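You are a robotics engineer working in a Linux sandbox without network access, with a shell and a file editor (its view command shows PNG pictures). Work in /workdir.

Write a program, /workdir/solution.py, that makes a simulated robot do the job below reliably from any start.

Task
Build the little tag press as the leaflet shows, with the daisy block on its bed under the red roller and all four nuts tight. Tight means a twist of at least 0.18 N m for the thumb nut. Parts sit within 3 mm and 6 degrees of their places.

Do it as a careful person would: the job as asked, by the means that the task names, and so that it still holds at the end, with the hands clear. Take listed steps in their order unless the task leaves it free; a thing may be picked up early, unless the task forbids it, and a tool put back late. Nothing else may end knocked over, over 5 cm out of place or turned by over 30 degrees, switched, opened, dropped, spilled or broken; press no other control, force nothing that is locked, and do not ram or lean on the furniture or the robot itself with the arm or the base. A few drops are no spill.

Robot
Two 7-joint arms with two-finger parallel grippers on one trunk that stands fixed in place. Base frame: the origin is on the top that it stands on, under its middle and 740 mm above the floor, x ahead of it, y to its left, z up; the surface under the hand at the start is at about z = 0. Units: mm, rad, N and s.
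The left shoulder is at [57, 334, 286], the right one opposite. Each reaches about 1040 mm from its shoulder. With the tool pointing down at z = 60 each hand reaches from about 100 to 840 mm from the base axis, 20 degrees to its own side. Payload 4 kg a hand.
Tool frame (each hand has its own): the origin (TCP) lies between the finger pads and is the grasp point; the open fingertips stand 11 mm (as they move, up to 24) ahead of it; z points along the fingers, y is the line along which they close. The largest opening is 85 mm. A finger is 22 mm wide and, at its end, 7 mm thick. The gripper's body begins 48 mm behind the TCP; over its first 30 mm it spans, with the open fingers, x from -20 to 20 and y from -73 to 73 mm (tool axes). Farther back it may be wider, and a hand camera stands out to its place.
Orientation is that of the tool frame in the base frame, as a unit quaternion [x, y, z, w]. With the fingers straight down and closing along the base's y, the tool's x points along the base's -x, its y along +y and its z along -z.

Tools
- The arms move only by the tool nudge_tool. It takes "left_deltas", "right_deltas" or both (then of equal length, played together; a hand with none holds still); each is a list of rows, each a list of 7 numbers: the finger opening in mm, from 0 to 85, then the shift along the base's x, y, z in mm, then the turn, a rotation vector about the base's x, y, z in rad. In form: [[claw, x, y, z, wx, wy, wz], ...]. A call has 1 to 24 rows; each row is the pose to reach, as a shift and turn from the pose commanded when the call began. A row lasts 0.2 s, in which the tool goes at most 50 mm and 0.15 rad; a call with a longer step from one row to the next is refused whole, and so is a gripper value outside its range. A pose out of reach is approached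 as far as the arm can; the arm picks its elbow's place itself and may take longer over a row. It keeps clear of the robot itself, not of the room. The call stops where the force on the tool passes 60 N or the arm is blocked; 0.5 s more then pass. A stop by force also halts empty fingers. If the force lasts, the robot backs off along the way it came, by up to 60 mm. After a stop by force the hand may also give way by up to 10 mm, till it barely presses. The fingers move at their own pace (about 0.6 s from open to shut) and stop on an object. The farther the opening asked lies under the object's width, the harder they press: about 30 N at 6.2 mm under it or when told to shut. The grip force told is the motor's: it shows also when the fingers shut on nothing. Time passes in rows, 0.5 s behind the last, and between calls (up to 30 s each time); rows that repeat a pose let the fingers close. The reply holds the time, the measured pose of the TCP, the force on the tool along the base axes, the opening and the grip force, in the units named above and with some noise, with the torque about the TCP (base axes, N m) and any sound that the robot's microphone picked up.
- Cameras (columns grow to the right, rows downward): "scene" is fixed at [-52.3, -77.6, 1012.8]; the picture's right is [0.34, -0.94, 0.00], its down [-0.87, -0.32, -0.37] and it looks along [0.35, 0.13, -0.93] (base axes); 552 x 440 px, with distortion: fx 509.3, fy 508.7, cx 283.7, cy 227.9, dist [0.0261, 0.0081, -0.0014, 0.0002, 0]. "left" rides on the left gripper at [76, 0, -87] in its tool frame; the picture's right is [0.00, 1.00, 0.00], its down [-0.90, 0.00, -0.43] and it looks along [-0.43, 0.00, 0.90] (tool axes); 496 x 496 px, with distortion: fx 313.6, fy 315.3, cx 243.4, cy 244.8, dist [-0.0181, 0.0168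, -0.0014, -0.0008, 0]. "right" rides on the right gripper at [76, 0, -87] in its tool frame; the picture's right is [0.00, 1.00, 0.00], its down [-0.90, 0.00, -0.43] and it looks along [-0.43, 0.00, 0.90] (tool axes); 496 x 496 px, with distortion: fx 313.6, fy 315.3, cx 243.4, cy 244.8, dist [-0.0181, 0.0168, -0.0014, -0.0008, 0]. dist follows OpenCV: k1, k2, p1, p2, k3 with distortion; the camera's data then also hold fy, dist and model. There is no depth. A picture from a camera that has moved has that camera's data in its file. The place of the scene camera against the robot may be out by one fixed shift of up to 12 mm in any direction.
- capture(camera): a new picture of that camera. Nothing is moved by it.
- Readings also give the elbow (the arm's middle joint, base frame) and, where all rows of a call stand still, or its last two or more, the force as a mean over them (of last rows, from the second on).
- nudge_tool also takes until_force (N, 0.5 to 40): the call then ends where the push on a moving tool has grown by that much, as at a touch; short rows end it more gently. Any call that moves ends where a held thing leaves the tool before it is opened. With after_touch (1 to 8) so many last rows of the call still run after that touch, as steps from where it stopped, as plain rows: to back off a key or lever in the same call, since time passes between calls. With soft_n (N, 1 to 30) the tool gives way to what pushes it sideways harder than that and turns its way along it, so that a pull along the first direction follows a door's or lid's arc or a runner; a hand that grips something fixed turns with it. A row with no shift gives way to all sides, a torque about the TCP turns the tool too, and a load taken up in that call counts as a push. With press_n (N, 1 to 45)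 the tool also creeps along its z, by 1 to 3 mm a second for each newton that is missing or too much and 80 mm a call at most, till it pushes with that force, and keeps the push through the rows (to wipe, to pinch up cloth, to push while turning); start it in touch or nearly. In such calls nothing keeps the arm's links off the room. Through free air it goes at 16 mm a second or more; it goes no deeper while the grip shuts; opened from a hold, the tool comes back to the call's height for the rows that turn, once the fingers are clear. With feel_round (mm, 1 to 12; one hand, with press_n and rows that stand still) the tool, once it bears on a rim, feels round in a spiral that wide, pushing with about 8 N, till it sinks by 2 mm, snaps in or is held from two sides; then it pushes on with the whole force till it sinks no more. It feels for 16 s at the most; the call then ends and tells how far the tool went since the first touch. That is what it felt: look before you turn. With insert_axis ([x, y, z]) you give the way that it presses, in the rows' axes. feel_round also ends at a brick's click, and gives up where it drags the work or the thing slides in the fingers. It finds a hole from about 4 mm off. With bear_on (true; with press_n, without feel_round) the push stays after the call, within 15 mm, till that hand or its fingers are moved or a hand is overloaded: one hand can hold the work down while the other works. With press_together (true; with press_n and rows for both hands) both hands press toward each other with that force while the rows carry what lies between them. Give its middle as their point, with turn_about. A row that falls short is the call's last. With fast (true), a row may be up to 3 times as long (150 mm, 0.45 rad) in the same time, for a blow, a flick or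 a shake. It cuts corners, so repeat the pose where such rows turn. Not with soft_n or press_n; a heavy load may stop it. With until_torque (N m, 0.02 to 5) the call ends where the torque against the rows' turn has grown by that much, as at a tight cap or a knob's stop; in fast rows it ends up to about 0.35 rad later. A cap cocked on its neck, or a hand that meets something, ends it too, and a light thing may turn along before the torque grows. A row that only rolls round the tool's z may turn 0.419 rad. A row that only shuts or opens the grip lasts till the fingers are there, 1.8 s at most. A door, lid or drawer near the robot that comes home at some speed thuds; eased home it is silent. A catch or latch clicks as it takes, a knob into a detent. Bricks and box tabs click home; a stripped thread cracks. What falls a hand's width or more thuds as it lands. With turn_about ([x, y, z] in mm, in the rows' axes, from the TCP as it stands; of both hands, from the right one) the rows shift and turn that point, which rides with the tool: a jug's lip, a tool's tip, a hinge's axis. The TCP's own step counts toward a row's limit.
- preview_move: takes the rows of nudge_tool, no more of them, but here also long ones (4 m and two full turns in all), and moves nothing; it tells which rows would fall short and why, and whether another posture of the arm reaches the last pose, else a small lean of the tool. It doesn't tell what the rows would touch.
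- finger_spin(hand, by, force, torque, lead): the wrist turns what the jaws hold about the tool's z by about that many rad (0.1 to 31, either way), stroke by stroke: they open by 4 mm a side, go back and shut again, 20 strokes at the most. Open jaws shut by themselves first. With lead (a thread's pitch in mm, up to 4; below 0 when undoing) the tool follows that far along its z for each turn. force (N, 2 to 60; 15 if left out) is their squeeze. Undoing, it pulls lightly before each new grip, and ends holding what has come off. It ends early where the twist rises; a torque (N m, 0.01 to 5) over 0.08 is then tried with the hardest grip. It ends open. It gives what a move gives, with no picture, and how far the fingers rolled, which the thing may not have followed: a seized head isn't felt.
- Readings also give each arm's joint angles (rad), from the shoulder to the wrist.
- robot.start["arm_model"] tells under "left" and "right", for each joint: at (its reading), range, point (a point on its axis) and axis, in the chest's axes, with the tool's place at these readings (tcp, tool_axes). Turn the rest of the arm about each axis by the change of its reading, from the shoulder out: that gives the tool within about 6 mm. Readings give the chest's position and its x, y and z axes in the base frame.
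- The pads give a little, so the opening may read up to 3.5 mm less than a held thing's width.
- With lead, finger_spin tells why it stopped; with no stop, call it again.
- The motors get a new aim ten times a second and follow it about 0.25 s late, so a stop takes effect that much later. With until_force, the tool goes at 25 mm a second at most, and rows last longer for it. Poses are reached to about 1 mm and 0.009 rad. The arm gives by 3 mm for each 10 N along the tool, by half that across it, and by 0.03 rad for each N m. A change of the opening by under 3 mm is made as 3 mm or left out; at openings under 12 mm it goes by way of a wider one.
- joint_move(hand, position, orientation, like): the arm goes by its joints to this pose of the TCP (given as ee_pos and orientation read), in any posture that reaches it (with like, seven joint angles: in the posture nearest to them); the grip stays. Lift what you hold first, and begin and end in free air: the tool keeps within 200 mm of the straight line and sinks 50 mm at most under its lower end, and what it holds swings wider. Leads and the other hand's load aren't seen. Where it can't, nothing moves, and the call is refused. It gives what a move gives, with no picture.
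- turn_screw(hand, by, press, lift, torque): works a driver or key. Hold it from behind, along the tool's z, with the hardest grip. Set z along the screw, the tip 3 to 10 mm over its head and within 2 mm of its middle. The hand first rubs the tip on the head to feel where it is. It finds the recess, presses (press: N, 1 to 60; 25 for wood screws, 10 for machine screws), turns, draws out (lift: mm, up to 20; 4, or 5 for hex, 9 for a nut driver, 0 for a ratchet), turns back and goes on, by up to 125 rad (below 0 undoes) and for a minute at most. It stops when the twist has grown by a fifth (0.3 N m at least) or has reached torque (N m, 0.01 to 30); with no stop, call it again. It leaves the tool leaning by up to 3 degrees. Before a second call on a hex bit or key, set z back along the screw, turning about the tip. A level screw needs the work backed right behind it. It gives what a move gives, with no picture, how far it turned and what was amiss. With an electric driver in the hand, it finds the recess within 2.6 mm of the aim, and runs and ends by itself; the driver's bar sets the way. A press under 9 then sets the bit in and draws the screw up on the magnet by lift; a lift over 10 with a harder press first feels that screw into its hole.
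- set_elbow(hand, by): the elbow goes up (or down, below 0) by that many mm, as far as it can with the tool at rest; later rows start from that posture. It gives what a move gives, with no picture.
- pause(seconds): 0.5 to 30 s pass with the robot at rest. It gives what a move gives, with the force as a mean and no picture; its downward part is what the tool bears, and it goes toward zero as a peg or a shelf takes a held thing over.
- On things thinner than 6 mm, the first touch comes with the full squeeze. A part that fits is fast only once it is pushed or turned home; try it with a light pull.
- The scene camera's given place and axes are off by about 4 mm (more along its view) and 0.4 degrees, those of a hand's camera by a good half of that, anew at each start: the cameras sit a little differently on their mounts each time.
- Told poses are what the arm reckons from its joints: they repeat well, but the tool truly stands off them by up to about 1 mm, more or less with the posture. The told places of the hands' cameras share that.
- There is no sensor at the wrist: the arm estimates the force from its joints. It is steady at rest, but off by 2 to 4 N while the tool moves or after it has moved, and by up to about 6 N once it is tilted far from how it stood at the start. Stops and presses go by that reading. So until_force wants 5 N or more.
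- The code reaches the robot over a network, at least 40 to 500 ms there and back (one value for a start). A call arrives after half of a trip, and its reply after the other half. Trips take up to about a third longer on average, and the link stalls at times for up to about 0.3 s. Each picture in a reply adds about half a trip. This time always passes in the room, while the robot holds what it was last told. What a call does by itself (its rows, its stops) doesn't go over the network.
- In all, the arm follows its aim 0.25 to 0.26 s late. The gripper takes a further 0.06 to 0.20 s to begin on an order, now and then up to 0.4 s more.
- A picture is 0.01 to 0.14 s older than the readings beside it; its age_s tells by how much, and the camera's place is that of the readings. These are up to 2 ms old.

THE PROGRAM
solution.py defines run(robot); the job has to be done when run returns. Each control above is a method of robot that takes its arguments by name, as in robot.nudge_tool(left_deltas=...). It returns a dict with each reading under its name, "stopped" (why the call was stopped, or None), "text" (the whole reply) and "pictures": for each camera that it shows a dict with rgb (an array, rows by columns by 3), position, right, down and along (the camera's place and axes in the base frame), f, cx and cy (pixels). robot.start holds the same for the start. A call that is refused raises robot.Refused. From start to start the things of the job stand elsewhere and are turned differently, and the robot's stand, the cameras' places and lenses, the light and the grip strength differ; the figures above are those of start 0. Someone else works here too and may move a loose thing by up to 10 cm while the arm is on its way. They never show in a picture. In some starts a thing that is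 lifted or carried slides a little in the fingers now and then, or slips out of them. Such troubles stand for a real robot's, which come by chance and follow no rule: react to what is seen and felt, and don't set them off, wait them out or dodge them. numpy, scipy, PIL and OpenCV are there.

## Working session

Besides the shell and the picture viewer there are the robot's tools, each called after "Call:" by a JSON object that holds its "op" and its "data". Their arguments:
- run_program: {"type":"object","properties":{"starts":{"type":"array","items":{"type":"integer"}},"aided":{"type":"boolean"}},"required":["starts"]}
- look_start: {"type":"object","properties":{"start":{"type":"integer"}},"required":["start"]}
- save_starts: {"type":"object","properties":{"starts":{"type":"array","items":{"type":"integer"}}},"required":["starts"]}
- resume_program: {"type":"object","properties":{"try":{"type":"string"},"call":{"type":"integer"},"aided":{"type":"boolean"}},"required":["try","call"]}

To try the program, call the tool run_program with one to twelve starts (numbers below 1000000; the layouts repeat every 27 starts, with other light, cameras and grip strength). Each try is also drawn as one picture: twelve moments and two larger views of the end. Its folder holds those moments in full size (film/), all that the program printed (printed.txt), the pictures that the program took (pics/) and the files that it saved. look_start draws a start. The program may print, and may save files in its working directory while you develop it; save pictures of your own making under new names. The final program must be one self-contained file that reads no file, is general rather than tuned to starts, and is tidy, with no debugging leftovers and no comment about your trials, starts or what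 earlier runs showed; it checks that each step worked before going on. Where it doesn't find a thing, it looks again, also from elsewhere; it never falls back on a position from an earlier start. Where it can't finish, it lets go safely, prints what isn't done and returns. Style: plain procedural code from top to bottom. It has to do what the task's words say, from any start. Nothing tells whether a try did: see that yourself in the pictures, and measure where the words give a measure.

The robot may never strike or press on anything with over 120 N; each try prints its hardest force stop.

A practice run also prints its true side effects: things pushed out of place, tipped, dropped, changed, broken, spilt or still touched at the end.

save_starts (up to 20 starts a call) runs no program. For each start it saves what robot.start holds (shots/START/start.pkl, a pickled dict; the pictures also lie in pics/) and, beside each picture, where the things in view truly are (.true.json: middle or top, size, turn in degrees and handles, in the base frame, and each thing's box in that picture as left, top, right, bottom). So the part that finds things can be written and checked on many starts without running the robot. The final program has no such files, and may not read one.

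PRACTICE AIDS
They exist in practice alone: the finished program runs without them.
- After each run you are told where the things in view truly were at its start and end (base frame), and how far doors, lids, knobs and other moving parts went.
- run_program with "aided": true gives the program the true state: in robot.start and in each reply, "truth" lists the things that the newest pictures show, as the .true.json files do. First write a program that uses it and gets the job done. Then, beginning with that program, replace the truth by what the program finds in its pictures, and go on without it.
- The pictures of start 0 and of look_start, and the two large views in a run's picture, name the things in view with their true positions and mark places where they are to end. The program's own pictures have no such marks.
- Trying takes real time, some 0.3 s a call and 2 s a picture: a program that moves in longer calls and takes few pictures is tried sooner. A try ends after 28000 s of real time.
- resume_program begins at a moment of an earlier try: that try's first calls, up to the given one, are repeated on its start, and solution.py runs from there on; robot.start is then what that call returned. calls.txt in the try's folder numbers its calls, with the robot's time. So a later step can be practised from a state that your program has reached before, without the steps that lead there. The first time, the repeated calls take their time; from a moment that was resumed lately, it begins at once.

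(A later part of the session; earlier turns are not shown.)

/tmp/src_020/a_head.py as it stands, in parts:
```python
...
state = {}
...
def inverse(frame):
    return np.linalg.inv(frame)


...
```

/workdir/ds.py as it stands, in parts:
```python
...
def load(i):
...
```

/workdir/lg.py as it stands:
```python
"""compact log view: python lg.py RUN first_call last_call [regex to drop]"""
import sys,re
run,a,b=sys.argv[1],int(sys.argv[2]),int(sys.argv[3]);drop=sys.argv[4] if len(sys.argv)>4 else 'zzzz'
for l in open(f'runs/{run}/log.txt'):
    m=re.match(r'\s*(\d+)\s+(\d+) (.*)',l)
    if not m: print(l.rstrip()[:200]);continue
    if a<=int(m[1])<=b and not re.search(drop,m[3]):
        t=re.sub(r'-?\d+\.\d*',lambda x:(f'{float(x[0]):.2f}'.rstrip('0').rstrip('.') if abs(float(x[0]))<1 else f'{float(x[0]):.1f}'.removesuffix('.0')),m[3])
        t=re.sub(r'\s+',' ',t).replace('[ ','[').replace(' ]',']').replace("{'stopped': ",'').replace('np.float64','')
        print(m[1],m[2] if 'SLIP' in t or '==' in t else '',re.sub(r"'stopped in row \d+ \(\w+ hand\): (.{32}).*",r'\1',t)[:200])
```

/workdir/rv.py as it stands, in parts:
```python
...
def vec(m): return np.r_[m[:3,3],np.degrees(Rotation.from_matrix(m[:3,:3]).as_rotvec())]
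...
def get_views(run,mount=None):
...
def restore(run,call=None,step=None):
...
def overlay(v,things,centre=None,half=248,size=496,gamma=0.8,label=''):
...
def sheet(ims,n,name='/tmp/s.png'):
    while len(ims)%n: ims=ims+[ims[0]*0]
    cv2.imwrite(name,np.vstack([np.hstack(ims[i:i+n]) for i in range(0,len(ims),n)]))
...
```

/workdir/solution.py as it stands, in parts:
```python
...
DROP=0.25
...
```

Call:
{"op": "run_program", "data": {"starts": [21,16,18,19,20,24,15,0,3,9,22,25], "aided": true}}

```text
start 21: the program ran to its end; ended at 730 s after 398 calls; force stops 0; side effects: none; picture: runs/020_start21/film.png
truly, at the start (base frame, mm): tag press base middle [263.0, -169.0, 69.0], turned -48.0 degrees; side frame middle [51.0, -97.0, 50.0], turned -163.0 degrees; bearing block middle [302.0, 235.0, 25.0], turned -136.0 degrees; pressure block middle [393.0, -73.0, 9.0], turned 58.0 degrees; bridge bar middle [156.0, -259.0, 5.0], turned -158.0 degrees; side frame middle [615.0, -468.0, 50.0], turned -39.0 degrees; bearing block middle [432.0, -169.0, 25.0], turned -130.0 degrees; pressure block middle [99.0, -136.0, 9.0], turned 50.0 degrees; bridge bar middle [645.0, -189.0, 5.0], turned -165.0 degrees; steel roller middle [145.0, 128.0, 21.0], turned -40.0 degrees; rubber roller middle [94.0, 172.0, 22.0], turned -40.0 degrees; press bed middle [493.0, -327.0, 7.0], turned -26.0 degrees; daisy relief block middle [291.0, -369.0, 9.0], turned 97.0 degrees; thumb nut middle [321.0, -437.0, 8.0], turned 125.0 degrees; thumb nut middle [349.0, -322.0, 8.0], turned -95.0 degrees; thumb nut middle [414.0, -222.0, 8.0], turned 159.0 degrees
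truly, at the end (base frame, mm): tag press base middle [263.0, -169.0, 69.0], turned -48.0 degrees; side frame middle [275.0, 33.0, 11.0], turned 111.0 degrees; bearing block middle [302.0, 235.0, 25.0], turned -136.0 degrees; pressure block middle [490.0, -220.0, 9.0], turned 0.0 degrees; bridge bar middle [204.0, -308.0, 5.0], turned -160.0 degrees; side frame middle [300.0, -136.0, 67.0], turned -48.0 degrees; bearing block middle [432.0, -169.0, 25.0], turned -130.0 degrees; pressure block middle [99.0, -136.0, 9.0], turned 50.0 degrees; bridge bar middle [645.0, -189.0, 5.0], turned -165.0 degrees; steel roller middle [171.0, -20.0, 15.0], turned 0.0 degrees; rubber roller middle [94.0, 173.0, 22.0], turned -41.0 degrees; press bed middle [493.0, -327.0, 7.0], turned -26.0 degrees; daisy relief block middle [291.0, -369.0, 9.0], turned 97.0 degrees; thumb nut middle [321.0, -437.0, 8.0], turned 125.0 degrees; thumb nut middle [349.0, -322.0, 8.0], turned -95.0 degrees; thumb nut middle [414.0, -222.0, 8.0], turned 159.0 degrees
Stopped: a side frame won't go into its place. Not done: side frame, steel roller, press bed, daisy block, bearing block, bearing block, rubber roller, pressure block, pressure block, bridge bar, bridge bar, thumb nut, thumb nut, thumb nut, thumb nut

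start 16: the program ran to its end; ended at 1234 s after 565 calls; force stops 0; side effects: none; picture: runs/020_start16/film.png
truly, at the start (base frame, mm): tag press base middle [299.0, 87.0, 69.0], turned -161.0 degrees; side frame middle [424.0, 398.0, 50.0], turned -2.0 degrees; bearing block middle [391.0, 273.0, 25.0], turned 170.0 degrees; pressure block middle [343.0, 237.0, 9.0], turned 105.0 degrees; bridge bar middle [521.0, 361.0, 5.0], turned -170.0 degrees; side frame middle [591.0, -221.0, 50.0], turned -160.0 degrees; bearing block middle [507.0, -347.0, 25.0], turned -1.0 degrees; pressure block middle [336.0, -407.0, 9.0], turned 172.0 degrees; bridge bar middle [179.0, -390.0, 5.0], turned 141.0 degrees; steel roller middle [277.0, 350.0, 21.0], turned -89.0 degrees; rubber roller middle [276.0, 418.0, 22.0], turned -89.0 degrees; press bed middle [311.0, -271.0, 7.0], turned 59.0 degrees; daisy relief block middle [449.0, -211.0, 9.0], turned 168.0 degrees; thumb nut middle [106.0, -210.0, 8.0], turned -33.0 degrees; thumb nut middle [354.0, -462.0, 8.0], turned -87.0 degrees; thumb nut middle [365.0, -45.0, 8.0], turned -96.0 degrees
truly, at the end (base frame, mm): tag press base middle [299.0, 87.0, 69.0], turned -161.0 degrees; side frame middle [283.0, 135.0, 67.0], turned -161.0 degrees; bearing block middle [315.0, 40.0, 72.0], turned 19.0 degrees; pressure block middle [315.0, 39.0, 107.0], turned 18.0 degrees; bridge bar middle [315.0, 39.0, 122.0], turned -162.0 degrees; side frame middle [315.0, 40.0, 67.0], turned 19.0 degrees; bearing block middle [283.0, 135.0, 72.0], turned 19.0 degrees; pressure block middle [283.0, 135.0, 107.0], turned -161.0 degrees; bridge bar middle [283.0, 134.0, 122.0], turned 19.0 degrees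; steel roller middle [300.0, 87.0, 37.0], turned 18.0 degrees; rubber roller middle [299.0, 88.0, 96.0], turned 18.0 degrees; press bed middle [300.0, 87.0, 59.0], turned 18.0 degrees; daisy relief block middle [301.0, 87.0, 71.0], turned -161.0 degrees; thumb nut middle [341.0, 48.0, 140.0], turned 74.0 degrees; thumb nut middle [308.0, 143.0, 140.0], turned -69.0 degrees; thumb nut middle [257.0, 126.0, 140.0], turned 130.0 degrees
The press is built.

start 18: the program ran to its end; ended at 1679 s after 848 calls; force stops 0; side effects: none; picture: runs/020_start18/film.png
truly, at the start (base frame, mm): tag press base middle [299.0, -22.0, 69.0], turned 26.0 degrees; side frame middle [492.0, 321.0, 50.0], turned -142.0 degrees; bearing block middle [367.0, 136.0, 25.0], turned 93.0 degrees; pressure block middle [156.0, 140.0, 9.0], turned 135.0 degrees; bridge bar middle [265.0, 198.0, 5.0], turned 107.0 degrees; side frame middle [192.0, -452.0, 50.0], turned 70.0 degrees; bearing block middle [196.0, -252.0, 25.0], turned -179.0 degrees; pressure block middle [288.0, -429.0, 9.0], turned -36.0 degrees; bridge bar middle [117.0, -120.0, 5.0], turned -113.0 degrees; steel roller middle [330.0, 314.0, 21.0], turned -102.0 degrees; rubber roller middle [344.0, 380.0, 22.0], turned -102.0 degrees; press bed middle [393.0, -286.0, 7.0], turned -83.0 degrees; daisy relief block middle [530.0, -279.0, 9.0], turned -80.0 degrees; thumb nut middle [466.0, -372.0, 8.0], turned 13.0 degrees; thumb nut middle [381.0, -423.0, 8.0], turned 160.0 degrees; thumb nut middle [96.0, -195.0, 8.0], turned 132.0 degrees
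truly, at the end (base frame, mm): tag press base middle [299.0, -22.0, 69.0], turned 26.0 degrees; side frame middle [322.0, -66.0, 67.0], turned 26.0 degrees; pressure block middle [278.0, 24.0, 107.0], turned -154.0 degrees; bridge bar middle [277.0, 23.0, 122.0], turned 27.0 degrees; side frame middle [278.0, 23.0, 67.0], turned -154.0 degrees; pressure block middle [322.0, -66.0, 107.0], turned -154.0 degrees; bridge bar middle [322.0, -66.0, 122.0], turned -153.0 degrees; steel roller middle [300.0, -21.0, 37.0], turned 26.0 degrees; rubber roller middle [301.0, -22.0, 96.0], turned 26.0 degrees; press bed middle [294.0, -24.0, 59.0], turned -154.0 degrees; daisy relief block middle [294.0, -24.0, 71.0], turned -154.0 degrees; thumb nut middle [302.0, 35.0, 140.0], turned 37.0 degrees; thumb nut middle [297.0, -78.0, 140.0], turned -84.0 degrees; thumb nut middle [253.0, 11.0, 140.0], turned -72.0 degrees; thumb nut middle [346.0, -55.0, 140.0], turned 103.0 degrees; tea tin middle [277.0, -730.0, 32.0], turned -90.0 degrees
The press is built.

start 19: the program ran to its end; ended at 1051 s after 551 calls; force stops 0; side effects: none; picture: runs/020_start19/film.png
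truly, at the start (base frame, mm): tag press base middle [341.0, 90.0, 69.0], turned -104.0 degrees; side frame middle [514.0, 475.0, 50.0], turned -106.0 degrees; bearing block middle [420.0, 252.0, 25.0], turned -152.0 degrees; pressure block middle [59.0, 62.0, 9.0], turned 72.0 degrees; bridge bar middle [215.0, 186.0, 5.0], turned -92.0 degrees; side frame middle [383.0, -228.0, 50.0], turned -137.0 degrees; bearing block middle [434.0, -83.0, 25.0], turned -172.0 degrees; pressure block middle [274.0, -213.0, 9.0], turned 76.0 degrees; steel roller middle [278.0, 353.0, 21.0], turned -64.0 degrees; rubber roller middle [248.0, 414.0, 22.0], turned -64.0 degrees; press bed middle [268.0, -385.0, 7.0], turned -94.0 degrees; daisy relief block middle [281.0, -90.0, 9.0], turned 152.0 degrees; thumb nut middle [445.0, -146.0, 8.0], turned 61.0 degrees; thumb nut middle [414.0, -400.0, 8.0], turned -103.0 degrees; thumb nut middle [198.0, -155.0, 8.0], turned 79.0 degrees; thumb nut middle [488.0, -214.0, 8.0], turned -20.0 degrees
truly, at the end (base frame, mm): tag press base middle [341.0, 90.0, 69.0], turned -104.0 degrees; side frame middle [389.0, 77.0, 67.0], turned -104.0 degrees; pressure block middle [293.0, 102.0, 107.0], turned -104.0 degrees; bridge bar middle [293.0, 102.0, 122.0], turned -104.0 degrees; side frame middle [292.0, 102.0, 67.0], turned -103.0 degrees; bearing block middle [390.0, 77.0, 72.0], turned -104.0 degrees; pressure block middle [390.0, 77.0, 107.0], turned 76.0 degrees; bridge bar middle [389.0, 78.0, 122.0], turned -104.0 degrees; steel roller middle [340.0, 90.0, 37.0], turned 75.0 degrees; rubber roller middle [342.0, 89.0, 96.0], turned -104.0 degrees; press bed middle [341.0, 92.0, 59.0], turned 76.0 degrees; daisy relief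 block middle [341.0, 91.0, 71.0], turned -104.0 degrees; thumb nut middle [299.0, 128.0, 140.0], turned 138.0 degrees; thumb nut middle [396.0, 104.0, 140.0], turned -26.0 degrees; thumb nut middle [286.0, 75.0, 140.0], turned -117.0 degrees; thumb nut middle [383.0, 51.0, 140.0], turned 57.0 degrees
The press is built.

start 20: the program ran to its end; ended at 1234 s after 644 calls; force stops 0; side effects: none; picture: runs/020_start20/film.png
truly, at the start (base frame, mm): tag press base middle [353.0, 64.0, 69.0], turned -105.0 degrees; side frame middle [520.0, 298.0, 50.0], turned 83.0 degrees; bearing block middle [177.0, 67.0, 25.0], turned -24.0 degrees; pressure block middle [213.0, -39.0, 9.0], turned -164.0 degrees; bridge bar middle [183.0, 139.0, 5.0], turned -6.0 degrees; side frame middle [294.0, -178.0, 50.0], turned -3.0 degrees; bearing block middle [249.0, -233.0, 25.0], turned 140.0 degrees; pressure block middle [103.0, -78.0, 9.0], turned 20.0 degrees; steel roller middle [286.0, 316.0, 21.0], turned -107.0 degrees; rubber roller middle [306.0, 381.0, 22.0], turned -107.0 degrees; press bed middle [382.0, -360.0, 7.0], turned -85.0 degrees; daisy relief block middle [499.0, -370.0, 9.0], turned -100.0 degrees; thumb nut middle [167.0, 18.0, 8.0], turned -85.0 degrees; thumb nut middle [415.0, -129.0, 8.0], turned 38.0 degrees; thumb nut middle [289.0, -458.0, 8.0], turned -171.0 degrees; thumb nut middle [306.0, -406.0, 8.0], turned -27.0 degrees
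truly, at the end (base frame, mm): tag press base middle [353.0, 64.0, 69.0], turned -105.0 degrees; side frame middle [402.0, 51.0, 67.0], turned 75.0 degrees; bearing block middle [306.0, 77.0, 72.0], turned -106.0 degrees; pressure block middle [402.0, 50.0, 107.0], turned -105.0 degrees; bridge bar middle [305.0, 76.0, 122.0], turned 74.0 degrees; side frame middle [305.0, 77.0, 67.0], turned 74.0 degrees; bearing block middle [402.0, 50.0, 72.0], turned 74.0 degrees; pressure block middle [306.0, 78.0, 107.0], turned -106.0 degrees; bridge bar middle [402.0, 51.0, 122.0], turned -105.0 degrees; steel roller middle [354.0, 64.0, 37.0], turned -106.0 degrees; rubber roller middle [354.0, 64.0, 96.0], turned 74.0 degrees; press bed middle [357.0, 81.0, 59.0], turned -105.0 degrees; daisy relief block middle [357.0, 81.0, 71.0], turned -106.0 degrees; thumb nut middle [312.0, 103.0, 140.0], turned -3.0 degrees; thumb nut middle [331.0, 50.0, 70.0], turned 146.0 degrees; thumb nut middle [395.0, 25.0, 140.0], turned -91.0 degrees
Stopped: no hand can take a thumb nut. Not done: thumb nut

start 24: the program ran to its end; ended at 703 s after 359 calls; force stops 0; side effects: none; picture: runs/020_start24/film.png
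truly, at the start (base frame, mm): tag press base middle [277.0, -167.0, 69.0], turned -97.0 degrees; side frame middle [356.0, 275.0, 50.0], turned -114.0 degrees; bearing block middle [212.0, 29.0, 25.0], turned 97.0 degrees; pressure block middle [405.0, -24.0, 9.0], turned -1.0 degrees; bridge bar middle [515.0, 79.0, 5.0], turned -46.0 degrees; side frame middle [551.0, -624.0, 50.0], turned -103.0 degrees; bearing block middle [255.0, -529.0, 25.0], turned -177.0 degrees; pressure block middle [402.0, -119.0, 9.0], turned -102.0 degrees; bridge bar middle [260.0, -383.0, 5.0], turned 77.0 degrees; steel roller middle [320.0, 62.0, 21.0], turned -77.0 degrees; rubber roller middle [304.0, 128.0, 22.0], turned -77.0 degrees; press bed middle [402.0, -599.0, 7.0], turned -11.0 degrees; daisy relief block middle [136.0, -603.0, 9.0], turned -117.0 degrees; thumb nut middle [188.0, -414.0, 8.0], turned 132.0 degrees; thumb nut middle [360.0, -423.0, 8.0], turned 19.0 degrees; thumb nut middle [306.0, -508.0, 8.0], turned -98.0 degrees
truly, at the end (base frame, mm): tag press base middle [277.0, -167.0, 69.0], turned -97.0 degrees; side frame middle [422.0, -123.0, 22.0], turned -87.0 degrees; bearing block middle [212.0, 29.0, 25.0], turned 97.0 degrees; pressure block middle [389.0, -19.0, 9.0], turned 0.0 degrees; bridge bar middle [515.0, 79.0, 5.0], turned -46.0 degrees; side frame middle [327.0, -173.0, 67.0], turned 83.0 degrees; bearing block middle [255.0, -529.0, 25.0], turned -177.0 degrees; pressure block middle [393.0, -118.0, 9.0], turned -168.0 degrees; bridge bar middle [260.0, -383.0, 5.0], turned 77.0 degrees; steel roller middle [320.0, 62.0, 21.0], turned -77.0 degrees; rubber roller middle [304.0, 128.0, 22.0], turned -77.0 degrees; press bed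 middle [402.0, -599.0, 7.0], turned -11.0 degrees; daisy relief block middle [136.0, -603.0, 9.0], turned -117.0 degrees; thumb nut middle [99.0, -202.0, 8.0], turned 24.0 degrees; thumb nut middle [188.0, -414.0, 8.0], turned 132.0 degrees; thumb nut middle [360.0, -423.0, 8.0], turned 19.0 degrees
Stopped: a side frame won't go into its place. Not done: side frame, steel roller, press bed, daisy block, bearing block, bearing block, rubber roller, pressure block, pressure block, bridge bar, bridge bar, thumb nut, thumb nut, thumb nut, thumb nut

start 15: the program ran to its end; ended at 351 s after 130 calls; force stops 0; side effects: none; picture: runs/020_start15/film.png
truly, at the start (base frame, mm): tag press base middle [492.0, 186.0, 69.0], turned -178.0 degrees; side frame middle [909.0, 203.0, 50.0], turned 137.0 degrees; bearing block middle [726.0, 310.0, 25.0], turned -120.0 degrees; pressure block middle [591.0, 49.0, 9.0], turned 15.0 degrees; bridge bar middle [464.0, 316.0, 5.0], turned -11.0 degrees; side frame middle [143.0, 394.0, 50.0], turned -84.0 degrees; bearing block middle [235.0, 342.0, 25.0], turned -30.0 degrees; pressure block middle [463.0, 46.0, 9.0], turned 172.0 degrees; bridge bar middle [408.0, 365.0, 5.0], turned 11.0 degrees; steel roller middle [696.0, 185.0, 21.0], turned 152.0 degrees; rubber roller middle [756.0, 153.0, 22.0], turned 152.0 degrees; press bed middle [201.0, 171.0, 7.0], turned -77.0 degrees; daisy relief block middle [27.0, 160.0, 9.0], turned -103.0 degrees; thumb nut middle [134.0, 313.0, 8.0], turned 81.0 degrees; thumb nut middle [73.0, 42.0, 8.0], turned 66.0 degrees; thumb nut middle [290.0, 107.0, 8.0], turned -52.0 degrees
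truly, at the end (base frame, mm): tag press base middle [492.0, 186.0, 69.0], turned -178.0 degrees; side frame middle [911.0, 213.0, 50.0], turned 153.0 degrees; bearing block middle [726.0, 310.0, 25.0], turned -120.0 degrees; pressure block middle [591.0, 49.0, 9.0], turned 15.0 degrees; bridge bar middle [464.0, 316.0, 5.0], turned -11.0 degrees; side frame middle [495.0, 136.0, 67.0], turned -178.0 degrees; bearing block middle [235.0, 342.0, 25.0], turned -30.0 degrees; pressure block middle [463.0, 46.0, 9.0], turned 172.0 degrees; bridge bar middle [408.0, 365.0, 5.0], turned 11.0 degrees; steel roller middle [696.0, 185.0, 21.0], turned 152.0 degrees; rubber roller middle [756.0, 153.0, 22.0], turned 152.0 degrees; press bed middle [201.0, 171.0, 7.0], turned -77.0 degrees; daisy relief block middle [27.0, 160.0, 9.0], turned -103.0 degrees; thumb nut middle [134.0, 313.0, 8.0], turned 81.0 degrees; thumb nut middle [73.0, 42.0, 8.0], turned 66.0 degrees; thumb nut middle [290.0, 107.0, 8.0], turned -52.0 degrees
Stopped: a side frame can't be found. Not done: side frame, steel roller, press bed, daisy block, bearing block, bearing block, rubber roller, pressure block, pressure block, bridge bar, bridge bar, thumb nut, thumb nut, thumb nut, thumb nut

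start 0: the program ran to its end; ended at 751 s after 373 calls; force stops 0; side effects: none; picture: runs/020_start0/film.png
truly, at the start (base frame, mm): tag press base middle [347.0, 102.0, 69.0], turned 113.0 degrees; side frame middle [350.0, 307.0, 50.0], turned -23.0 degrees; bearing block middle [198.0, 91.0, 25.0], turned -158.0 degrees; pressure block middle [186.0, 169.0, 9.0], turned -26.0 degrees; bridge bar middle [257.0, 292.0, 5.0], turned 86.0 degrees; side frame middle [133.0, -73.0, 50.0], turned 35.0 degrees; bearing block middle [427.0, -102.0, 25.0], turned -63.0 degrees; pressure block middle [266.0, -298.0, 9.0], turned 25.0 degrees; bridge bar middle [138.0, -207.0, 5.0], turned 72.0 degrees; steel roller middle [273.0, 428.0, 21.0], turned -89.0 degrees; rubber roller middle [272.0, 496.0, 22.0], turned -89.0 degrees; press bed middle [344.0, -180.0, 7.0], turned -83.0 degrees; daisy relief block middle [566.0, -200.0, 9.0], turned 84.0 degrees; thumb nut middle [240.0, -84.0, 8.0], turned 52.0 degrees; thumb nut middle [146.0, -2.0, 8.0], turned -93.0 degrees; thumb nut middle [151.0, -298.0, 8.0], turned -28.0 degrees
truly, at the end (base frame, mm): tag press base middle [347.0, 102.0, 69.0], turned 113.0 degrees; side frame middle [394.0, 121.0, 67.0], turned 113.0 degrees; bearing block middle [232.0, 42.0, 11.0], turned -135.0 degrees; pressure block middle [186.0, 169.0, 9.0], turned -26.0 degrees; bridge bar middle [257.0, 292.0, 5.0], turned 86.0 degrees; side frame middle [207.0, -72.0, 11.0], turned -98.0 degrees; bearing block middle [427.0, -102.0, 25.0], turned -63.0 degrees; pressure block middle [266.0, -298.0, 9.0], turned 25.0 degrees; bridge bar middle [138.0, -207.0, 5.0], turned 72.0 degrees; steel roller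 middle [273.0, 428.0, 21.0], turned -89.0 degrees; rubber roller middle [272.0, 496.0, 22.0], turned -89.0 degrees; press bed middle [329.0, -180.0, 7.0], turned -150.0 degrees; daisy relief block middle [566.0, -200.0, 9.0], turned 84.0 degrees; thumb nut middle [389.0, -40.0, 8.0], turned 49.0 degrees; thumb nut middle [118.0, 8.0, 8.0], turned -165.0 degrees; thumb nut middle [151.0, -298.0, 8.0], turned -28.0 degrees
Stopped: a side frame won't go into its place. Not done: side frame, steel roller, press bed, daisy block, bearing block, bearing block, rubber roller, pressure block, pressure block, bridge bar, bridge bar, thumb nut, thumb nut, thumb nut, thumb nut

start 3: the program ran to its end; ended at 1469 s after 623 calls; force stops 0; side effects: none; picture: runs/020_start3/film.png
truly, at the start (base frame, mm): tag press base middle [302.0, 19.0, 69.0], turned -86.0 degrees; side frame middle [439.0, 342.0, 50.0], turned 173.0 degrees; bearing block middle [361.0, 195.0, 25.0], turned -18.0 degrees; pressure block middle [258.0, 240.0, 9.0], turned -166.0 degrees; bridge bar middle [166.0, 100.0, 5.0], turned 142.0 degrees; side frame middle [615.0, -259.0, 50.0], turned -172.0 degrees; bearing block middle [264.0, -172.0, 25.0], turned 58.0 degrees; pressure block middle [187.0, -216.0, 9.0], turned -147.0 degrees; bridge bar middle [427.0, 50.0, 5.0], turned -109.0 degrees; steel roller middle [207.0, 342.0, 21.0], turned -125.0 degrees; rubber roller middle [247.0, 397.0, 22.0], turned -125.0 degrees; press bed middle [370.0, -374.0, 7.0], turned -83.0 degrees; daisy relief block middle [170.0, -425.0, 9.0], turned 71.0 degrees; thumb nut middle [130.0, -36.0, 8.0], turned -145.0 degrees; thumb nut middle [551.0, -328.0, 8.0], turned -152.0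 degrees; thumb nut middle [352.0, -206.0, 8.0], turned -130.0 degrees
truly, at the end (base frame, mm): tag press base middle [302.0, 19.0, 69.0], turned -86.0 degrees; side frame middle [253.0, 15.0, 67.0], turned -86.0 degrees; bearing block middle [361.0, 195.0, 25.0], turned -18.0 degrees; pressure block middle [258.0, 240.0, 9.0], turned -166.0 degrees; bridge bar middle [166.0, 100.0, 5.0], turned 142.0 degrees; side frame middle [353.0, 23.0, 67.0], turned -86.0 degrees; bearing block middle [264.0, -172.0, 25.0], turned 58.0 degrees; pressure block middle [187.0, -216.0, 9.0], turned -147.0 degrees; bridge bar middle [210.0, 180.0, 5.0], turned 180.0 degrees; steel roller middle [304.0, 20.0, 37.0], turned -85.0 degrees; rubber roller middle [247.0, 398.0, 22.0], turned -125.0 degrees; press bed middle [314.0, -28.0, 45.0], turned 4.0 degrees; daisy relief block middle [170.0, -425.0, 9.0], turned 71.0 degrees; thumb nut middle [130.0, -36.0, 8.0], turned -145.0 degrees; thumb nut middle [551.0, -328.0, 8.0], turned -152.0 degrees; thumb nut middle [410.0, 140.0, 8.0], turned -131.0 degrees
Stopped: a press bed can't be found. Not done: press bed, daisy block, bearing block, bearing block, rubber roller, pressure block, pressure block, bridge bar, bridge bar, thumb nut, thumb nut, thumb nut, thumb nut

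start 9: the program ran to its end; ended at 142 s after 36 calls; force stops 1, the hardest at 60 N; side effects: forme leaflet was pushed out of place; picture: runs/020_start9/film.png
truly, at the start (base frame, mm): tag press base middle [308.0, -100.0, 69.0], turned 136.0 degrees; side frame middle [240.0, 232.0, 50.0], turned -78.0 degrees; bearing block middle [170.0, 13.0, 25.0], turned -65.0 degrees; pressure block middle [196.0, -148.0, 9.0], turned -140.0 degrees; bridge bar middle [29.0, -149.0, 5.0], turned 171.0 degrees; side frame middle [381.0, -279.0, 50.0], turned -145.0 degrees; bearing block middle [218.0, -218.0, 25.0], turned 88.0 degrees; pressure block middle [259.0, -357.0, 9.0], turned -66.0 degrees; bridge bar middle [349.0, -492.0, 5.0], turned 43.0 degrees; steel roller middle [152.0, 115.0, 21.0], turned -33.0 degrees; rubber roller middle [94.0, 151.0, 22.0], turned -33.0 degrees; press bed middle [531.0, -353.0, 7.0], turned -37.0 degrees; daisy relief block middle [739.0, -84.0, 9.0], turned 87.0 degrees; thumb nut middle [368.0, -403.0, 8.0], turned -143.0 degrees; thumb nut middle [708.0, -336.0, 8.0], turned -83.0 degrees; thumb nut middle [670.0, -422.0, 8.0], turned 174.0 degrees
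truly, at the end (base frame, mm): tag press base middle [308.0, -100.0, 69.0], turned 136.0 degrees; side frame middle [240.0, 232.0, 50.0], turned -78.0 degrees; bearing block middle [170.0, 13.0, 25.0], turned -65.0 degrees; pressure block middle [196.0, -148.0, 9.0], turned -140.0 degrees; bridge bar middle [29.0, -149.0, 5.0], turned 171.0 degrees; side frame middle [381.0, -279.0, 50.0], turned -145.0 degrees; bearing block middle [218.0, -218.0, 25.0], turned 88.0 degrees; pressure block middle [259.0, -357.0, 9.0], turned -66.0 degrees; bridge bar middle [349.0, -492.0, 5.0], turned 43.0 degrees; steel roller middle [152.0, 115.0, 21.0], turned -33.0 degrees; rubber roller middle [94.0, 151.0, 22.0], turned -33.0 degrees; press bed middle [531.0, -353.0, 7.0], turned -37.0 degrees; daisy relief block middle [734.0, -94.0, 9.0], turned 73.0 degrees; thumb nut middle [368.0, -403.0, 8.0], turned -143.0 degrees; thumb nut middle [708.0, -336.0, 8.0], turned -83.0 degrees; thumb nut middle [670.0, -422.0, 8.0], turned 174.0 degrees
Stopped: one arm can't make way for the other. Not done: side frame, side frame, steel roller, press bed, daisy block, bearing block, bearing block, rubber roller, pressure block, pressure block, bridge bar, bridge bar, thumb nut, thumb nut, thumb nut, thumb nut

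start 22: the program ran to its end; ended at 1269 s after 569 calls; force stops 0; side effects: press nut on the floor; picture: runs/020_start22/film.png
truly, at the start (base frame, mm): tag press base middle [510.0, 373.0, 69.0], turned -103.0 degrees; side frame middle [684.0, 199.0, 50.0], turned 2.0 degrees; bearing block middle [687.0, 367.0, 25.0], turned 0.0 degrees; pressure block middle [352.0, 248.0, 9.0], turned 125.0 degrees; bridge bar middle [657.0, 301.0, 5.0], turned -108.0 degrees; side frame middle [184.0, 56.0, 50.0], turned 10.0 degrees; bearing block middle [357.0, 308.0, 25.0], turned 12.0 degrees; pressure block middle [521.0, 196.0, 9.0], turned -62.0 degrees; bridge bar middle [340.0, 184.0, 5.0], turned 160.0 degrees; steel roller middle [802.0, 397.0, 21.0], turned 147.0 degrees; rubber roller middle [859.0, 360.0, 22.0], turned 147.0 degrees; press bed middle [100.0, 535.0, 7.0], turned -62.0 degrees; daisy relief block middle [221.0, 164.0, 9.0], turned -51.0 degrees; thumb nut middle [384.0, 442.0, 8.0], turned -24.0 degrees; thumb nut middle [331.0, 407.0, 8.0], turned -48.0 degrees; thumb nut middle [234.0, 253.0, 8.0], turned -79.0 degrees
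truly, at the end (base frame, mm): tag press base middle [510.0, 373.0, 69.0], turned -103.0 degrees; side frame middle [559.0, 362.0, 67.0], turned 77.0 degrees; bearing block middle [559.0, 362.0, 72.0], turned 77.0 degrees; pressure block middle [462.0, 384.0, 107.0], turned -103.0 degrees; bridge bar middle [559.0, 362.0, 122.0], turned -103.0 degrees; side frame middle [461.0, 384.0, 67.0], turned 77.0 degrees; bearing block middle [462.0, 384.0, 72.0], turned -103.0 degrees; pressure block middle [559.0, 362.0, 107.0], turned -103.0 degrees; bridge bar middle [461.0, 385.0, 122.0], turned 77.0 degrees; steel roller middle [511.0, 373.0, 37.0], turned 78.0 degrees; rubber roller middle [512.0, 373.0, 96.0], turned 78.0 degrees; press bed middle [510.0, 372.0, 59.0], turned -103.0 degrees; daisy relief block middle [509.0, 372.0, 71.0], turned 77.0 degrees; thumb nut middle [468.0, 411.0, 140.0], turned 53.0 degrees; thumb nut middle [234.0, 253.0, 8.0], turned -79.0 degrees; thumb nut middle [66.0, 216.0, 8.0], turned 21.0 degrees
Stopped: a thumb nut can't be found. Not done: thumb nut, thumb nut, thumb nut

start 25: the program ran to its end; ended at 1671 s after 766 calls; force stops 0; side effects: none; picture: runs/020_start25/film.png
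truly, at the start (base frame, mm): tag press base middle [295.0, -99.0, 69.0], turned 38.0 degrees; side frame middle [99.0, -30.0, 50.0], turned 120.0 degrees; bearing block middle [186.0, 56.0, 25.0], turned 32.0 degrees; pressure block middle [204.0, -312.0, 9.0], turned 170.0 degrees; bridge bar middle [134.0, -183.0, 5.0], turned 76.0 degrees; side frame middle [530.0, -472.0, 50.0], turned -107.0 degrees; bearing block middle [195.0, -20.0, 25.0], turned 85.0 degrees; pressure block middle [318.0, -252.0, 9.0], turned -118.0 degrees; bridge bar middle [237.0, -418.0, 5.0], turned -73.0 degrees; steel roller middle [130.0, 129.0, 21.0], turned -54.0 degrees; rubber roller middle [90.0, 183.0, 22.0], turned -54.0 degrees; press bed middle [451.0, -291.0, 7.0], turned -58.0 degrees; daisy relief block middle [640.0, -401.0, 9.0], turned 9.0 degrees; thumb nut middle [609.0, -509.0, 8.0], turned 18.0 degrees; thumb nut middle [664.0, -203.0, 8.0], turned 34.0 degrees; thumb nut middle [272.0, -361.0, 8.0], turned 117.0 degrees
truly, at the end (base frame, mm): tag press base middle [295.0, -99.0, 69.0], turned 38.0 degrees; side frame middle [326.0, -138.0, 67.0], turned 38.0 degrees; bearing block middle [326.0, -138.0, 72.0], turned 38.0 degrees; pressure block middle [265.0, -59.0, 107.0], turned 38.0 degrees; bridge bar middle [326.0, -139.0, 122.0], turned 38.0 degrees; side frame middle [265.0, -59.0, 67.0], turned 38.0 degrees; bearing block middle [265.0, -59.0, 72.0], turned -143.0 degrees; pressure block middle [326.0, -138.0, 107.0], turned -142.0 degrees; bridge bar middle [264.0, -60.0, 122.0], turned -142.0 degrees; steel roller middle [295.0, -98.0, 37.0], turned -142.0 degrees; rubber roller middle [295.0, -97.0, 96.0], turned -142.0 degrees; press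 bed middle [293.0, -100.0, 59.0], turned -142.0 degrees; daisy relief block middle [294.0, -100.0, 71.0], turned -142.0 degrees; thumb nut middle [286.0, -43.0, 140.0], turned -155.0 degrees; thumb nut middle [243.0, -76.0, 140.0], turned -130.0 degrees; thumb nut middle [347.0, -122.0, 140.0], turned 154.0 degrees
The press is built.
```

```bash
cd /workdir; python lg.py 020_start9 0 100 'zzz' | cut -c1-220; grep -c "TEST DROP" runs/020_*/log.txt; grep -c "SLIPPED" runs/020_*/log.txt
```

```text
5   TRUTH base (308, -100, 69) 136 [200, 140, 138]
5   TRUTH frame (240, 232, 50) -78 [74, 28, 100]
5   TRUTH bearing (170, 13, 25) -65 [30, 22, 50]
5   TRUTH pressure (196, -148, 9) -140 [30, 22, 19]
5   TRUTH bar (29, -149, 5) 171 [74, 16, 10]
5   TRUTH frame (381, -279, 50) -145 [74, 28, 100]
5   TRUTH bearing (218, -218, 25) 88 [30, 22, 50]
5   TRUTH pressure (259, -357, 9) -66 [30, 22, 19]
5   TRUTH bar (349, -492, 5) 43 [74, 16, 10]
5   TRUTH steel (152, 115, 21) -33 [29, 29, 116]
5   TRUTH rubber (94, 151, 22) -33 [31, 31, 160]
5   TRUTH bed (531, -353, 7) -37 [160, 56, 14]
5   TRUTH nut (368, -403, 8) -143 [26, 26, 15]
5   TRUTH nut (708, -336, 8) -83 [26, 26, 15]
5   TRUTH nut (670, -422, 8) 174 [26, 26, 15]
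5   TRUTH nut (593, -267, 8) 140 [26, 26, 15]
7   TRUTH daisy (739, -84, 9) 87 [50, 38, 18]
23  mount left [[75.5, 0.78, -89.5], [75.5, 0.84, -89.5], [75.5, 0.82, -89.4]]
23  mount right [[76.7, 0.99, -89.7], [76.8, 1, -89.8], [76.8, 0.94, -89.8]]
23  found frame [(0.72, [382, -281, 36]), (0.7, [240, 234, 101])]
23  found rubber [(0.47, [95, 153, 57])]
23  found steel [(0.55, [152, 116, 57]), (0.21, [42, 4, 88])]
23  found bed [(0.72, [533, -355, 143])]
23  found daisy [(0.34, [740, -87, 87]), (0.18, [125, 138, 58])]
23  found bearing [(0.72, [170, 14, 114]), (0.68, [218, -216, 88])]
23  found nut [(0.75, [592, -271, 0]), (0.7, [367, -401, -0]), (0.67, [710, -339, 0]), (0.51, [671, -425, -0])]
23  found pressure [(0.57, [197, -146, 40]), (0.48, [258, -355, 114]), (0.22, [545, -48, 139])]
23  found bar [(0.64, [29, -148, -8]), (0.54, [349, -492, 43]), (0.31, [582, -133, 42])]
23  way left 42 430.3
26  press [-0.31 0.59 0 0 -0 -2] 0.01
26  way left 6 292.7
28  press [-3.5 -3.5 -0 0 -0 0.35] 0.2
28  way left 26 292.2
30  elbow up 51.5 [-90.8 -17.1 47] [0.31 -0.06 -0.27 -0 0 0] 1.9
33  press [0.74 0.77 -0.01 0 -0 0.79] 0.75
33  ######## step 1 frame cpu 35
33 128 == plan frame right 1.6 [239.5 233.8 -0 0 0 101.1] [0 0 89.7 127.3 -127.3 0] False
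33  way left 36 430
34  move ends the force on the tool passed its
34  way left 28 430
36  end
runs/020_start0/log.txt:1
runs/020_start15/log.txt:0
runs/020_start16/log.txt:1
runs/020_start18/log.txt:4
runs/020_start19/log.txt:2
runs/020_start20/log.txt:4
runs/020_start21/log.txt:1
runs/020_start22/log.txt:3
runs/020_start24/log.txt:1
runs/020_start25/log.txt:5
runs/020_start3/log.txt:2
runs/020_start9/log.txt:0
runs/020_start0/log.txt:2
runs/020_start15/log.txt:1
runs/020_start16/log.txt:1
runs/020_start18/log.txt:7
runs/020_start19/log.txt:2
runs/020_start20/log.txt:4
runs/020_start21/log.txt:2
runs/020_start22/log.txt:3
runs/020_start24/log.txt:1
runs/020_start25/log.txt:5
runs/020_start3/log.txt:6
runs/020_start9/log.txt:0
```

View /workdir/runs/020_start9/film.png

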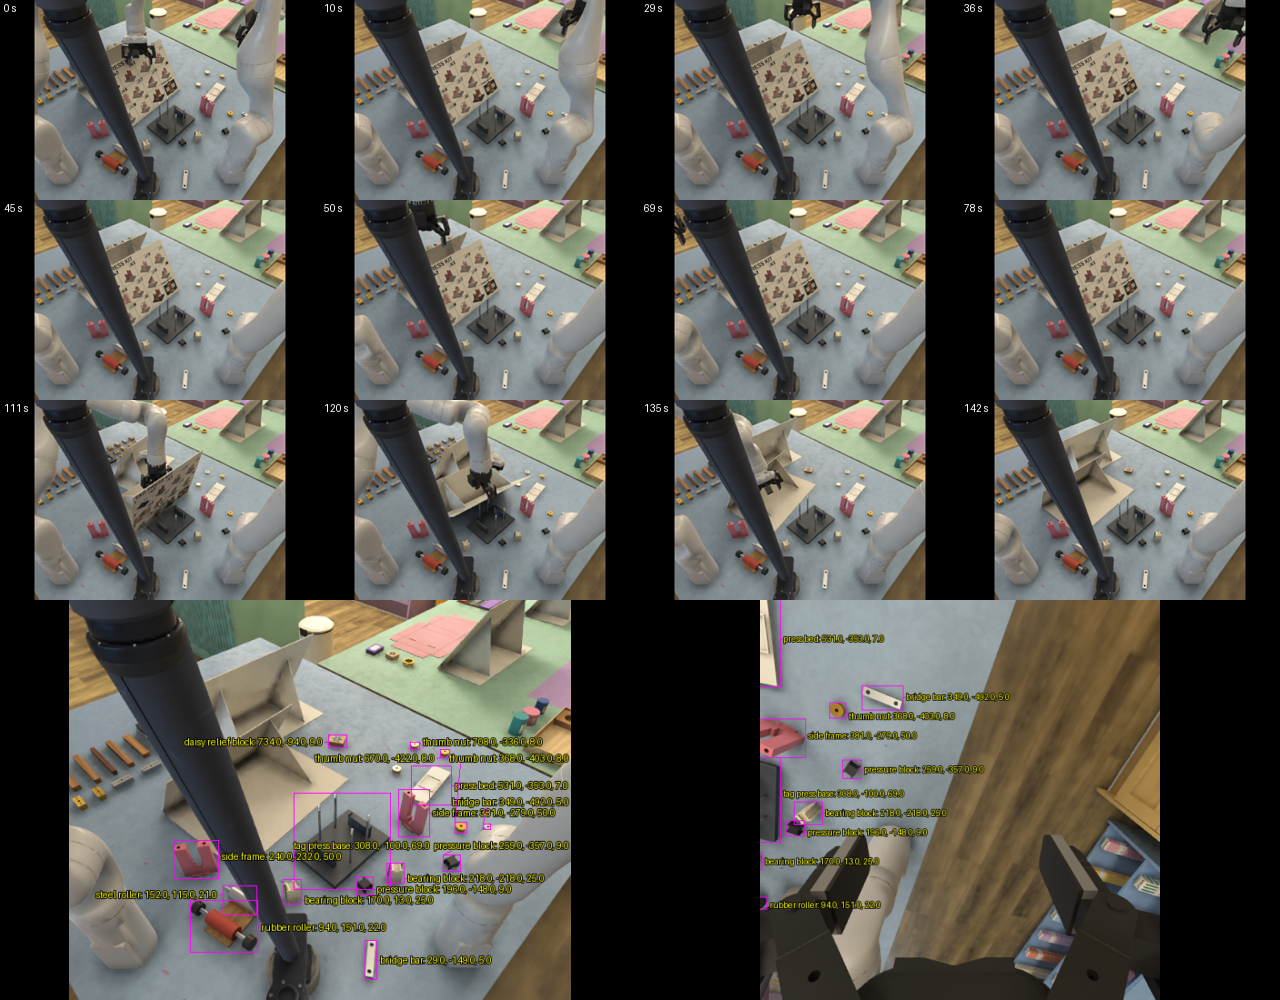

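```bash
cd /workdir; export OMP_NUM_THREADS=1 OPENBLAS_NUM_THREADS=1; sed -n 20,60p rv.py; ls runs/020_start9 runs/020_start9/pics; cat > lf.py <<'E'
from rv import *
import zlib
for f in sorted(glob.glob(f'runs/{sys.argv[1]}_*/state1_*.bin')):
    s=pickle.loads(zlib.decompress(open(f,'rb').read()))[0]
    i=int(f.split('start')[1].split('/')[0])%27
    k=pickle.load(open(f'v/kit{i}.pkl','rb')) if glob.glob(f'v/kit{i}.pkl') else None
    print(f.split('/')[1],vec(s['fixed'][0][1])[[0,1,5]].round(),k and vec(k['fixed'][0][1])[[0,1,5]].round(), 'rel', vec(inverse(s['press'])@s['fixed'][0][1])[[0,1,5]].round())
E
python lf.py 020; python lf.py 017
```

```text
    files=[f for f in files if 'scene' not in f][-len(V):]
    for (c,v),file in zip(V.items(),files):
        if np.allclose(inverse(v['tool'])@v['camera'],MOUNT): v['camera']=v['tool']@mounts[v['hand']]
        v['file']=file;v['call']=c
    return V
def wake(v):
    if 'rgb' not in v:
        v['rgb']=cv2.imread(v['file'])[:,:,::-1].copy();v['image']=cv2.GaussianBlur(v['rgb'].astype(np.float32),(0,0),0.7)
        v['blockers']=[(finger_solids(v['opening']),v['tool'])]
    return v
def restore(run,call=None,step=None):
    import zlib
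    fs=sorted(glob.glob(f'runs/{run}/state*.bin'),key=lambda f:int(f.split('_')[-1][:-4]))
    f=[f for f in fs if (int(f.split('_')[-1][:-4])<=call if step is None else f'state{step}_' in f)][-1]
    s,_,_=pickle.loads(zlib.decompress(open(f,'rb').read()))
    s['fixed']=[(MODELS[k],f) for k,f in s['fixed']];s['bare']=np.float32(s['bare']);state.update(s);state['reply']={}
    if call:
        R=[r for r in records(run) if r['tag']!='view' and r['call']<=call]
        if R: state.update(press=R[-1]['press'],parts=R[-1]['parts'],load=R[-1]['load'])
def fake_pose(h,tool,opening=85):
    j,e,r=postures(h,tool)
    state['reply'].update({h+'_ee_pos':tool[:3,3].tolist(),h+'_orientation':Rotation.from_matrix(tool[:3,:3]).as_quat().tolist(),h+'_elbow':e[0],h+'_joint angles':j[0],h+'_opening':opening})
def overlay(v,things,centre=None,half=248,size=496,gamma=0.8,label=''):
    wake(v);th=[(MODELS[k] if isinstance(k,str) else k,p) for k,p in things]
    u=np.array([248,248.]) if centre is None else project(v,np.array(centre,float))
    s=size/(2*half);M=np.array([[s,0,size/2-s*u[0]],[0,s,size/2-s*u[1]]])
    im=cv2.warpAffine(v['rgb'][:,:,::-1],M,(size,size),flags=cv2.INTER_CUBIC)
    im=(255*(im/255.)**gamma).astype(np.uint8)
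    for i,(sh,p) in enumerate(th):
        e=visible_edges(v,sh,p,th[:i]+th[i+1:])
        if not len(e): continue
        px=project(v,edge_points(e,p,v['camera'][:3,3])[0])@M[:,:2].T+M[:,2]
        for q in px: cv2.circle(im,(int(q[0]*8),int(q[1]*8)),7,[(0,255,0),(255,255,0),(0,255,255)][i%3],-1,cv2.LINE_AA,3)
    cv2.putText(im,label or str(v.get('call')),(4,16),0,0.55,(0,0,255),2)
    return im
def sheet(ims,n,name='/tmp/s.png'):
    while len(ims)%n: ims=ims+[ims[0]*0]
    cv2.imwrite(name,np.vstack([np.hstack(ims[i:i+n]) for i in range(0,len(ims),n)]))
if __name__=='__main__':
    run=sys.argv[1];V=get_views(run);R=records(run);ims=[]
    for c in sys.argv[2:]:
runs/020_start9:
calls.txt
film
film.png
log.txt
pics
printed.txt
solution.py
state1_33.bin
views.pkl

runs/020_start9/pics:
000_left.json
000_left.png
000_right.json
000_right.png
000_scene.json
000_scene.png
007_right.json
007_right.png
010_right.json
010_right.png
012_right.json
012_right.png
015_right.json
015_right.png
018_right.json
018_right.png
021_left.json
021_left.png
024_left.json
024_left.png
026_left.json
026_left.png
029_left.json
029_left.png
032_left.json
032_left.png
036_left.json
036_left.png
038_left.json
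038_left.png
045_left.json
045_left.png
020_start0 [486. 137.   2.] [486. 137.   2.] rel [ -20. -141. -110.]
020_start15 [515. -13. -85.] [519. -12. -85.] rel [  15. -200.  -87.]
020_start16 [451.  72.   0.] [453.  69.   1.] rel [139. -64. -18.]
020_start18 [453.  36.   3.] [458.  29.   4.] rel [162. -17. -23.]
020_start19 [477. 117.   3.] [476. 116.   4.] rel [  59. -125.  -73.]
020_start20 [465.  -5.  -1.] None rel [ -39. -123.  -77.]
020_start21 [421. -27.  43.] [418. -25.  44.] rel [   2. -211.  -88.]
020_start22 [601. 121. -92.] [601. 122. -92.] rel [-225. -145. -169.]
020_start24 [ 466. -207.   -5.] [ 464. -207.   -4.] rel [ -17. -192.  -88.]
020_start25 [393.  -4.  43.] [396.  -8.  43.] rel [135.  17.   6.]
020_start3 [471.   6.   2.] [471.   6.   2.] rel [ -25. -167.  -93.]
020_start9 [570. 128.  47.] [573. 130.  45.] rel [ -28. -348.  -88.]
017_start10 [480.  82.   2.] [480.  83.   2.] rel [   8. -167.  -83.]
017_start11 [468.  50.   2.] [468.  50.   2.] rel [  66. -184.  -87.]
017_start13 [469.  55.  -0.] [467.  54.  -0.] rel [   0. -174.  -90.]
017_start14 [483.  42.  -2.] [480.  41.  -3.] rel [307. -12. -21.]
017_start16 [453.  70.   1.] [453.  69.   1.] rel [140. -66. -18.]
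017_start17 [476.  35.   4.] [476.  38.   3.] rel [258.  14.  -5.]
017_start2 [534. 128. -88.] [533. 129. -88.] rel [-355.  333.  104.]
017_start21 [415. -21.  44.] [418. -25.  44.] rel [  11. -211.  -88.]
017_start26 [477.  22.  -1.] None rel [253.  43.   1.]
017_start5 [489. 102.   0.] [489. 102.   0.] rel [  28. -223.  -87.]
017_start7 [476.  89.  -0.] [475.  89.  -0.] rel [167.  18.  -1.]
017_start8 [473. 102.   2.] [473. 102.   2.] rel [176.  31.   7.]
```

```bash
cd /workdir; export OMP_NUM_THREADS=1 OPENBLAS_NUM_THREADS=1; cat > t1.py <<'E'
from rv import *
run='020_start9';V=get_views(run);restore(run,step=1)
sheet([overlay(v,[('leaflet',state['fixed'][0][1]),('base',state['press'])],size=330) for v in list(V.values())[:12]],4)
E
python t1.py; grep -o '"name": "[^"]*"' shots/9/pics/000_scene.true.json | sort | uniq -c
```

```text
      2 "name": "bearing block"
      2 "name": "bridge bar"
      1 "name": "daisy relief block"
      1 "name": "press bed"
      2 "name": "pressure block"
      1 "name": "rubber roller"
      2 "name": "side frame"
      1 "name": "steel roller"
      1 "name": "tag press base"
      3 "name": "thumb nut"
```

View /tmp/s.png

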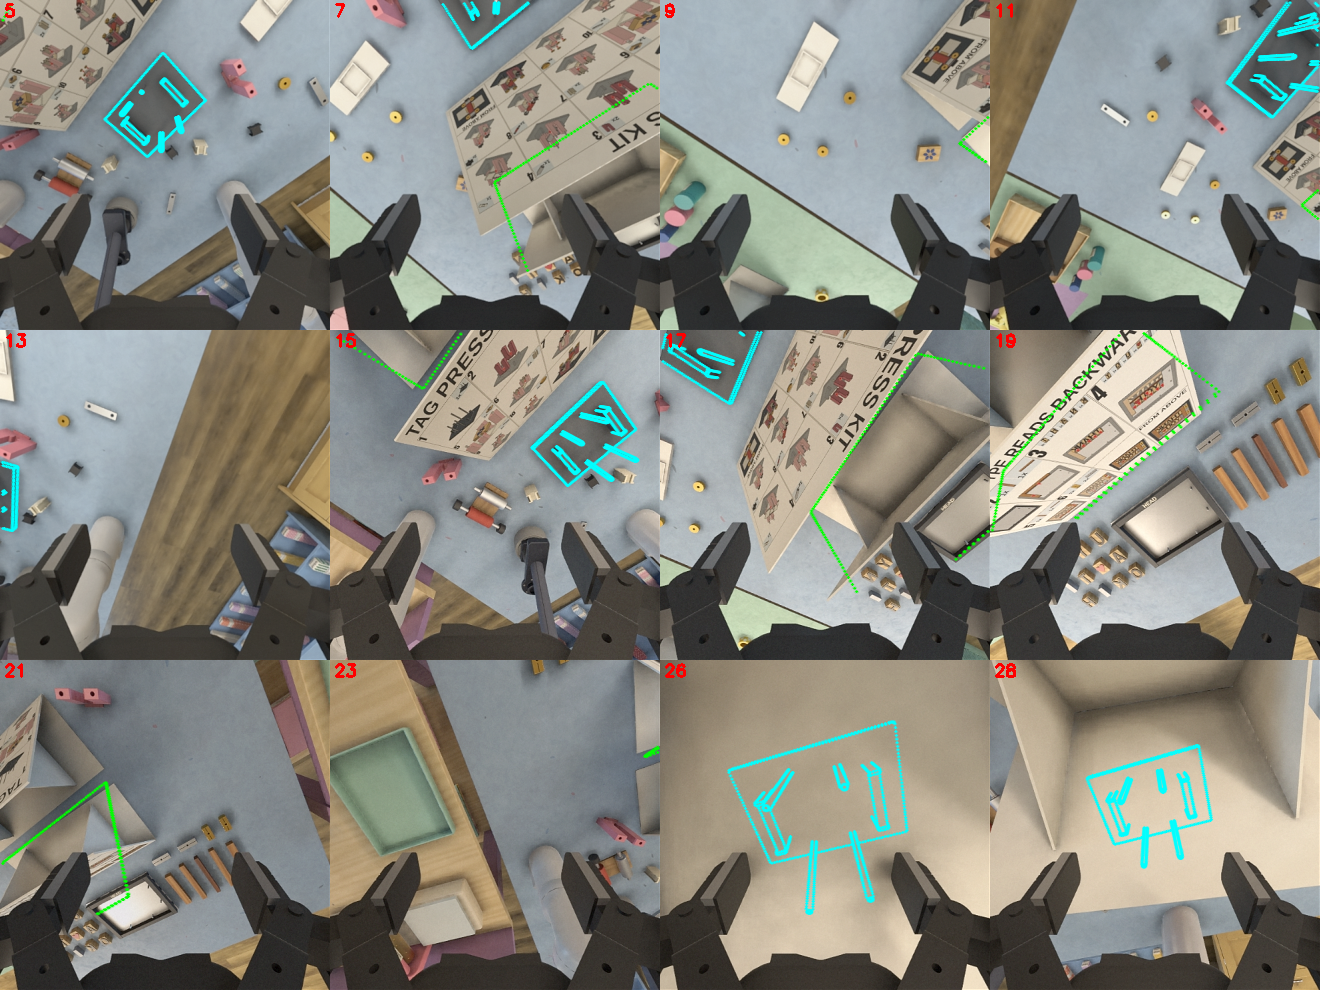

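```bash
cd /workdir; python lg.py 020_start15 60 200 'way|elbow' | cut -c1-200
```

```text
60  move ends the force on the tool changed by
60  down [0.1 -0.66 0.4 0 -0.08 -0.19] [0.9 -1.4 -1.2]
65   TRUTH frame (495, 136, 67) -178 [74, 28, 100]
65  press [-0.17 -1.1 -0.11 -0 -0 0] 0.63
65  in seat frame [0.83 0.18 -0.93 0 -0.08 -0.21] 0.83
65  ######## step 2 frame cpu 26
65 174 == plan frame left 49 [909.2 202.2 -0 -0 0 137.9] [33.8 0 94.8 166.3 0 -68.9] [610 360 0 0 0 120]
69  confirm frame [1.5 -0.01 -0.01 0 0 -0.89] 0.9 0.77
70  at grip [-0.35 0.03 -0.41 0.26 -0.08 0.05] [-1.4 -1 0.5]
71  gripped 16 35.7
72  gauge frame [-0.14 -0.01 0.01 0.21 0.03 -0.04] 0.73 [0.26 0.01 2.1 0.01 -0.38 -0.03] 0.83
73   heard None
73 192 SLIPPED [908.2 203 31] the held thing left the tool; th
80   TRUTH frame (911, 213, 50) 153 [74, 28, 100]
82  hunt frame 300 [(0.7, [911, 212, -0, -0, 0, 154])] [[924.2, 215, 40], [1056.2, 111, 32], [976.2, 11, 88]]
94  hunt frame 420 [(0.74, [911, 212, -0, -0, 0, 154]), (0.44, [879, 228, 37, 21, 88, -21])] [[1068.2, 111, 28], [908.2, 215, 40]]
117  hunt frame 0 [(0.73, [911, 212, -0, -0, 0, 154]), (0.44, [879, 228, 37, 21, 88, -21])] []
128  hunt frame 330 [(0.73, [911, 212, -0, -0, 0, 154]), (0.44, [879, 228, 37, 21, 88, -21])] []
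130  end
```

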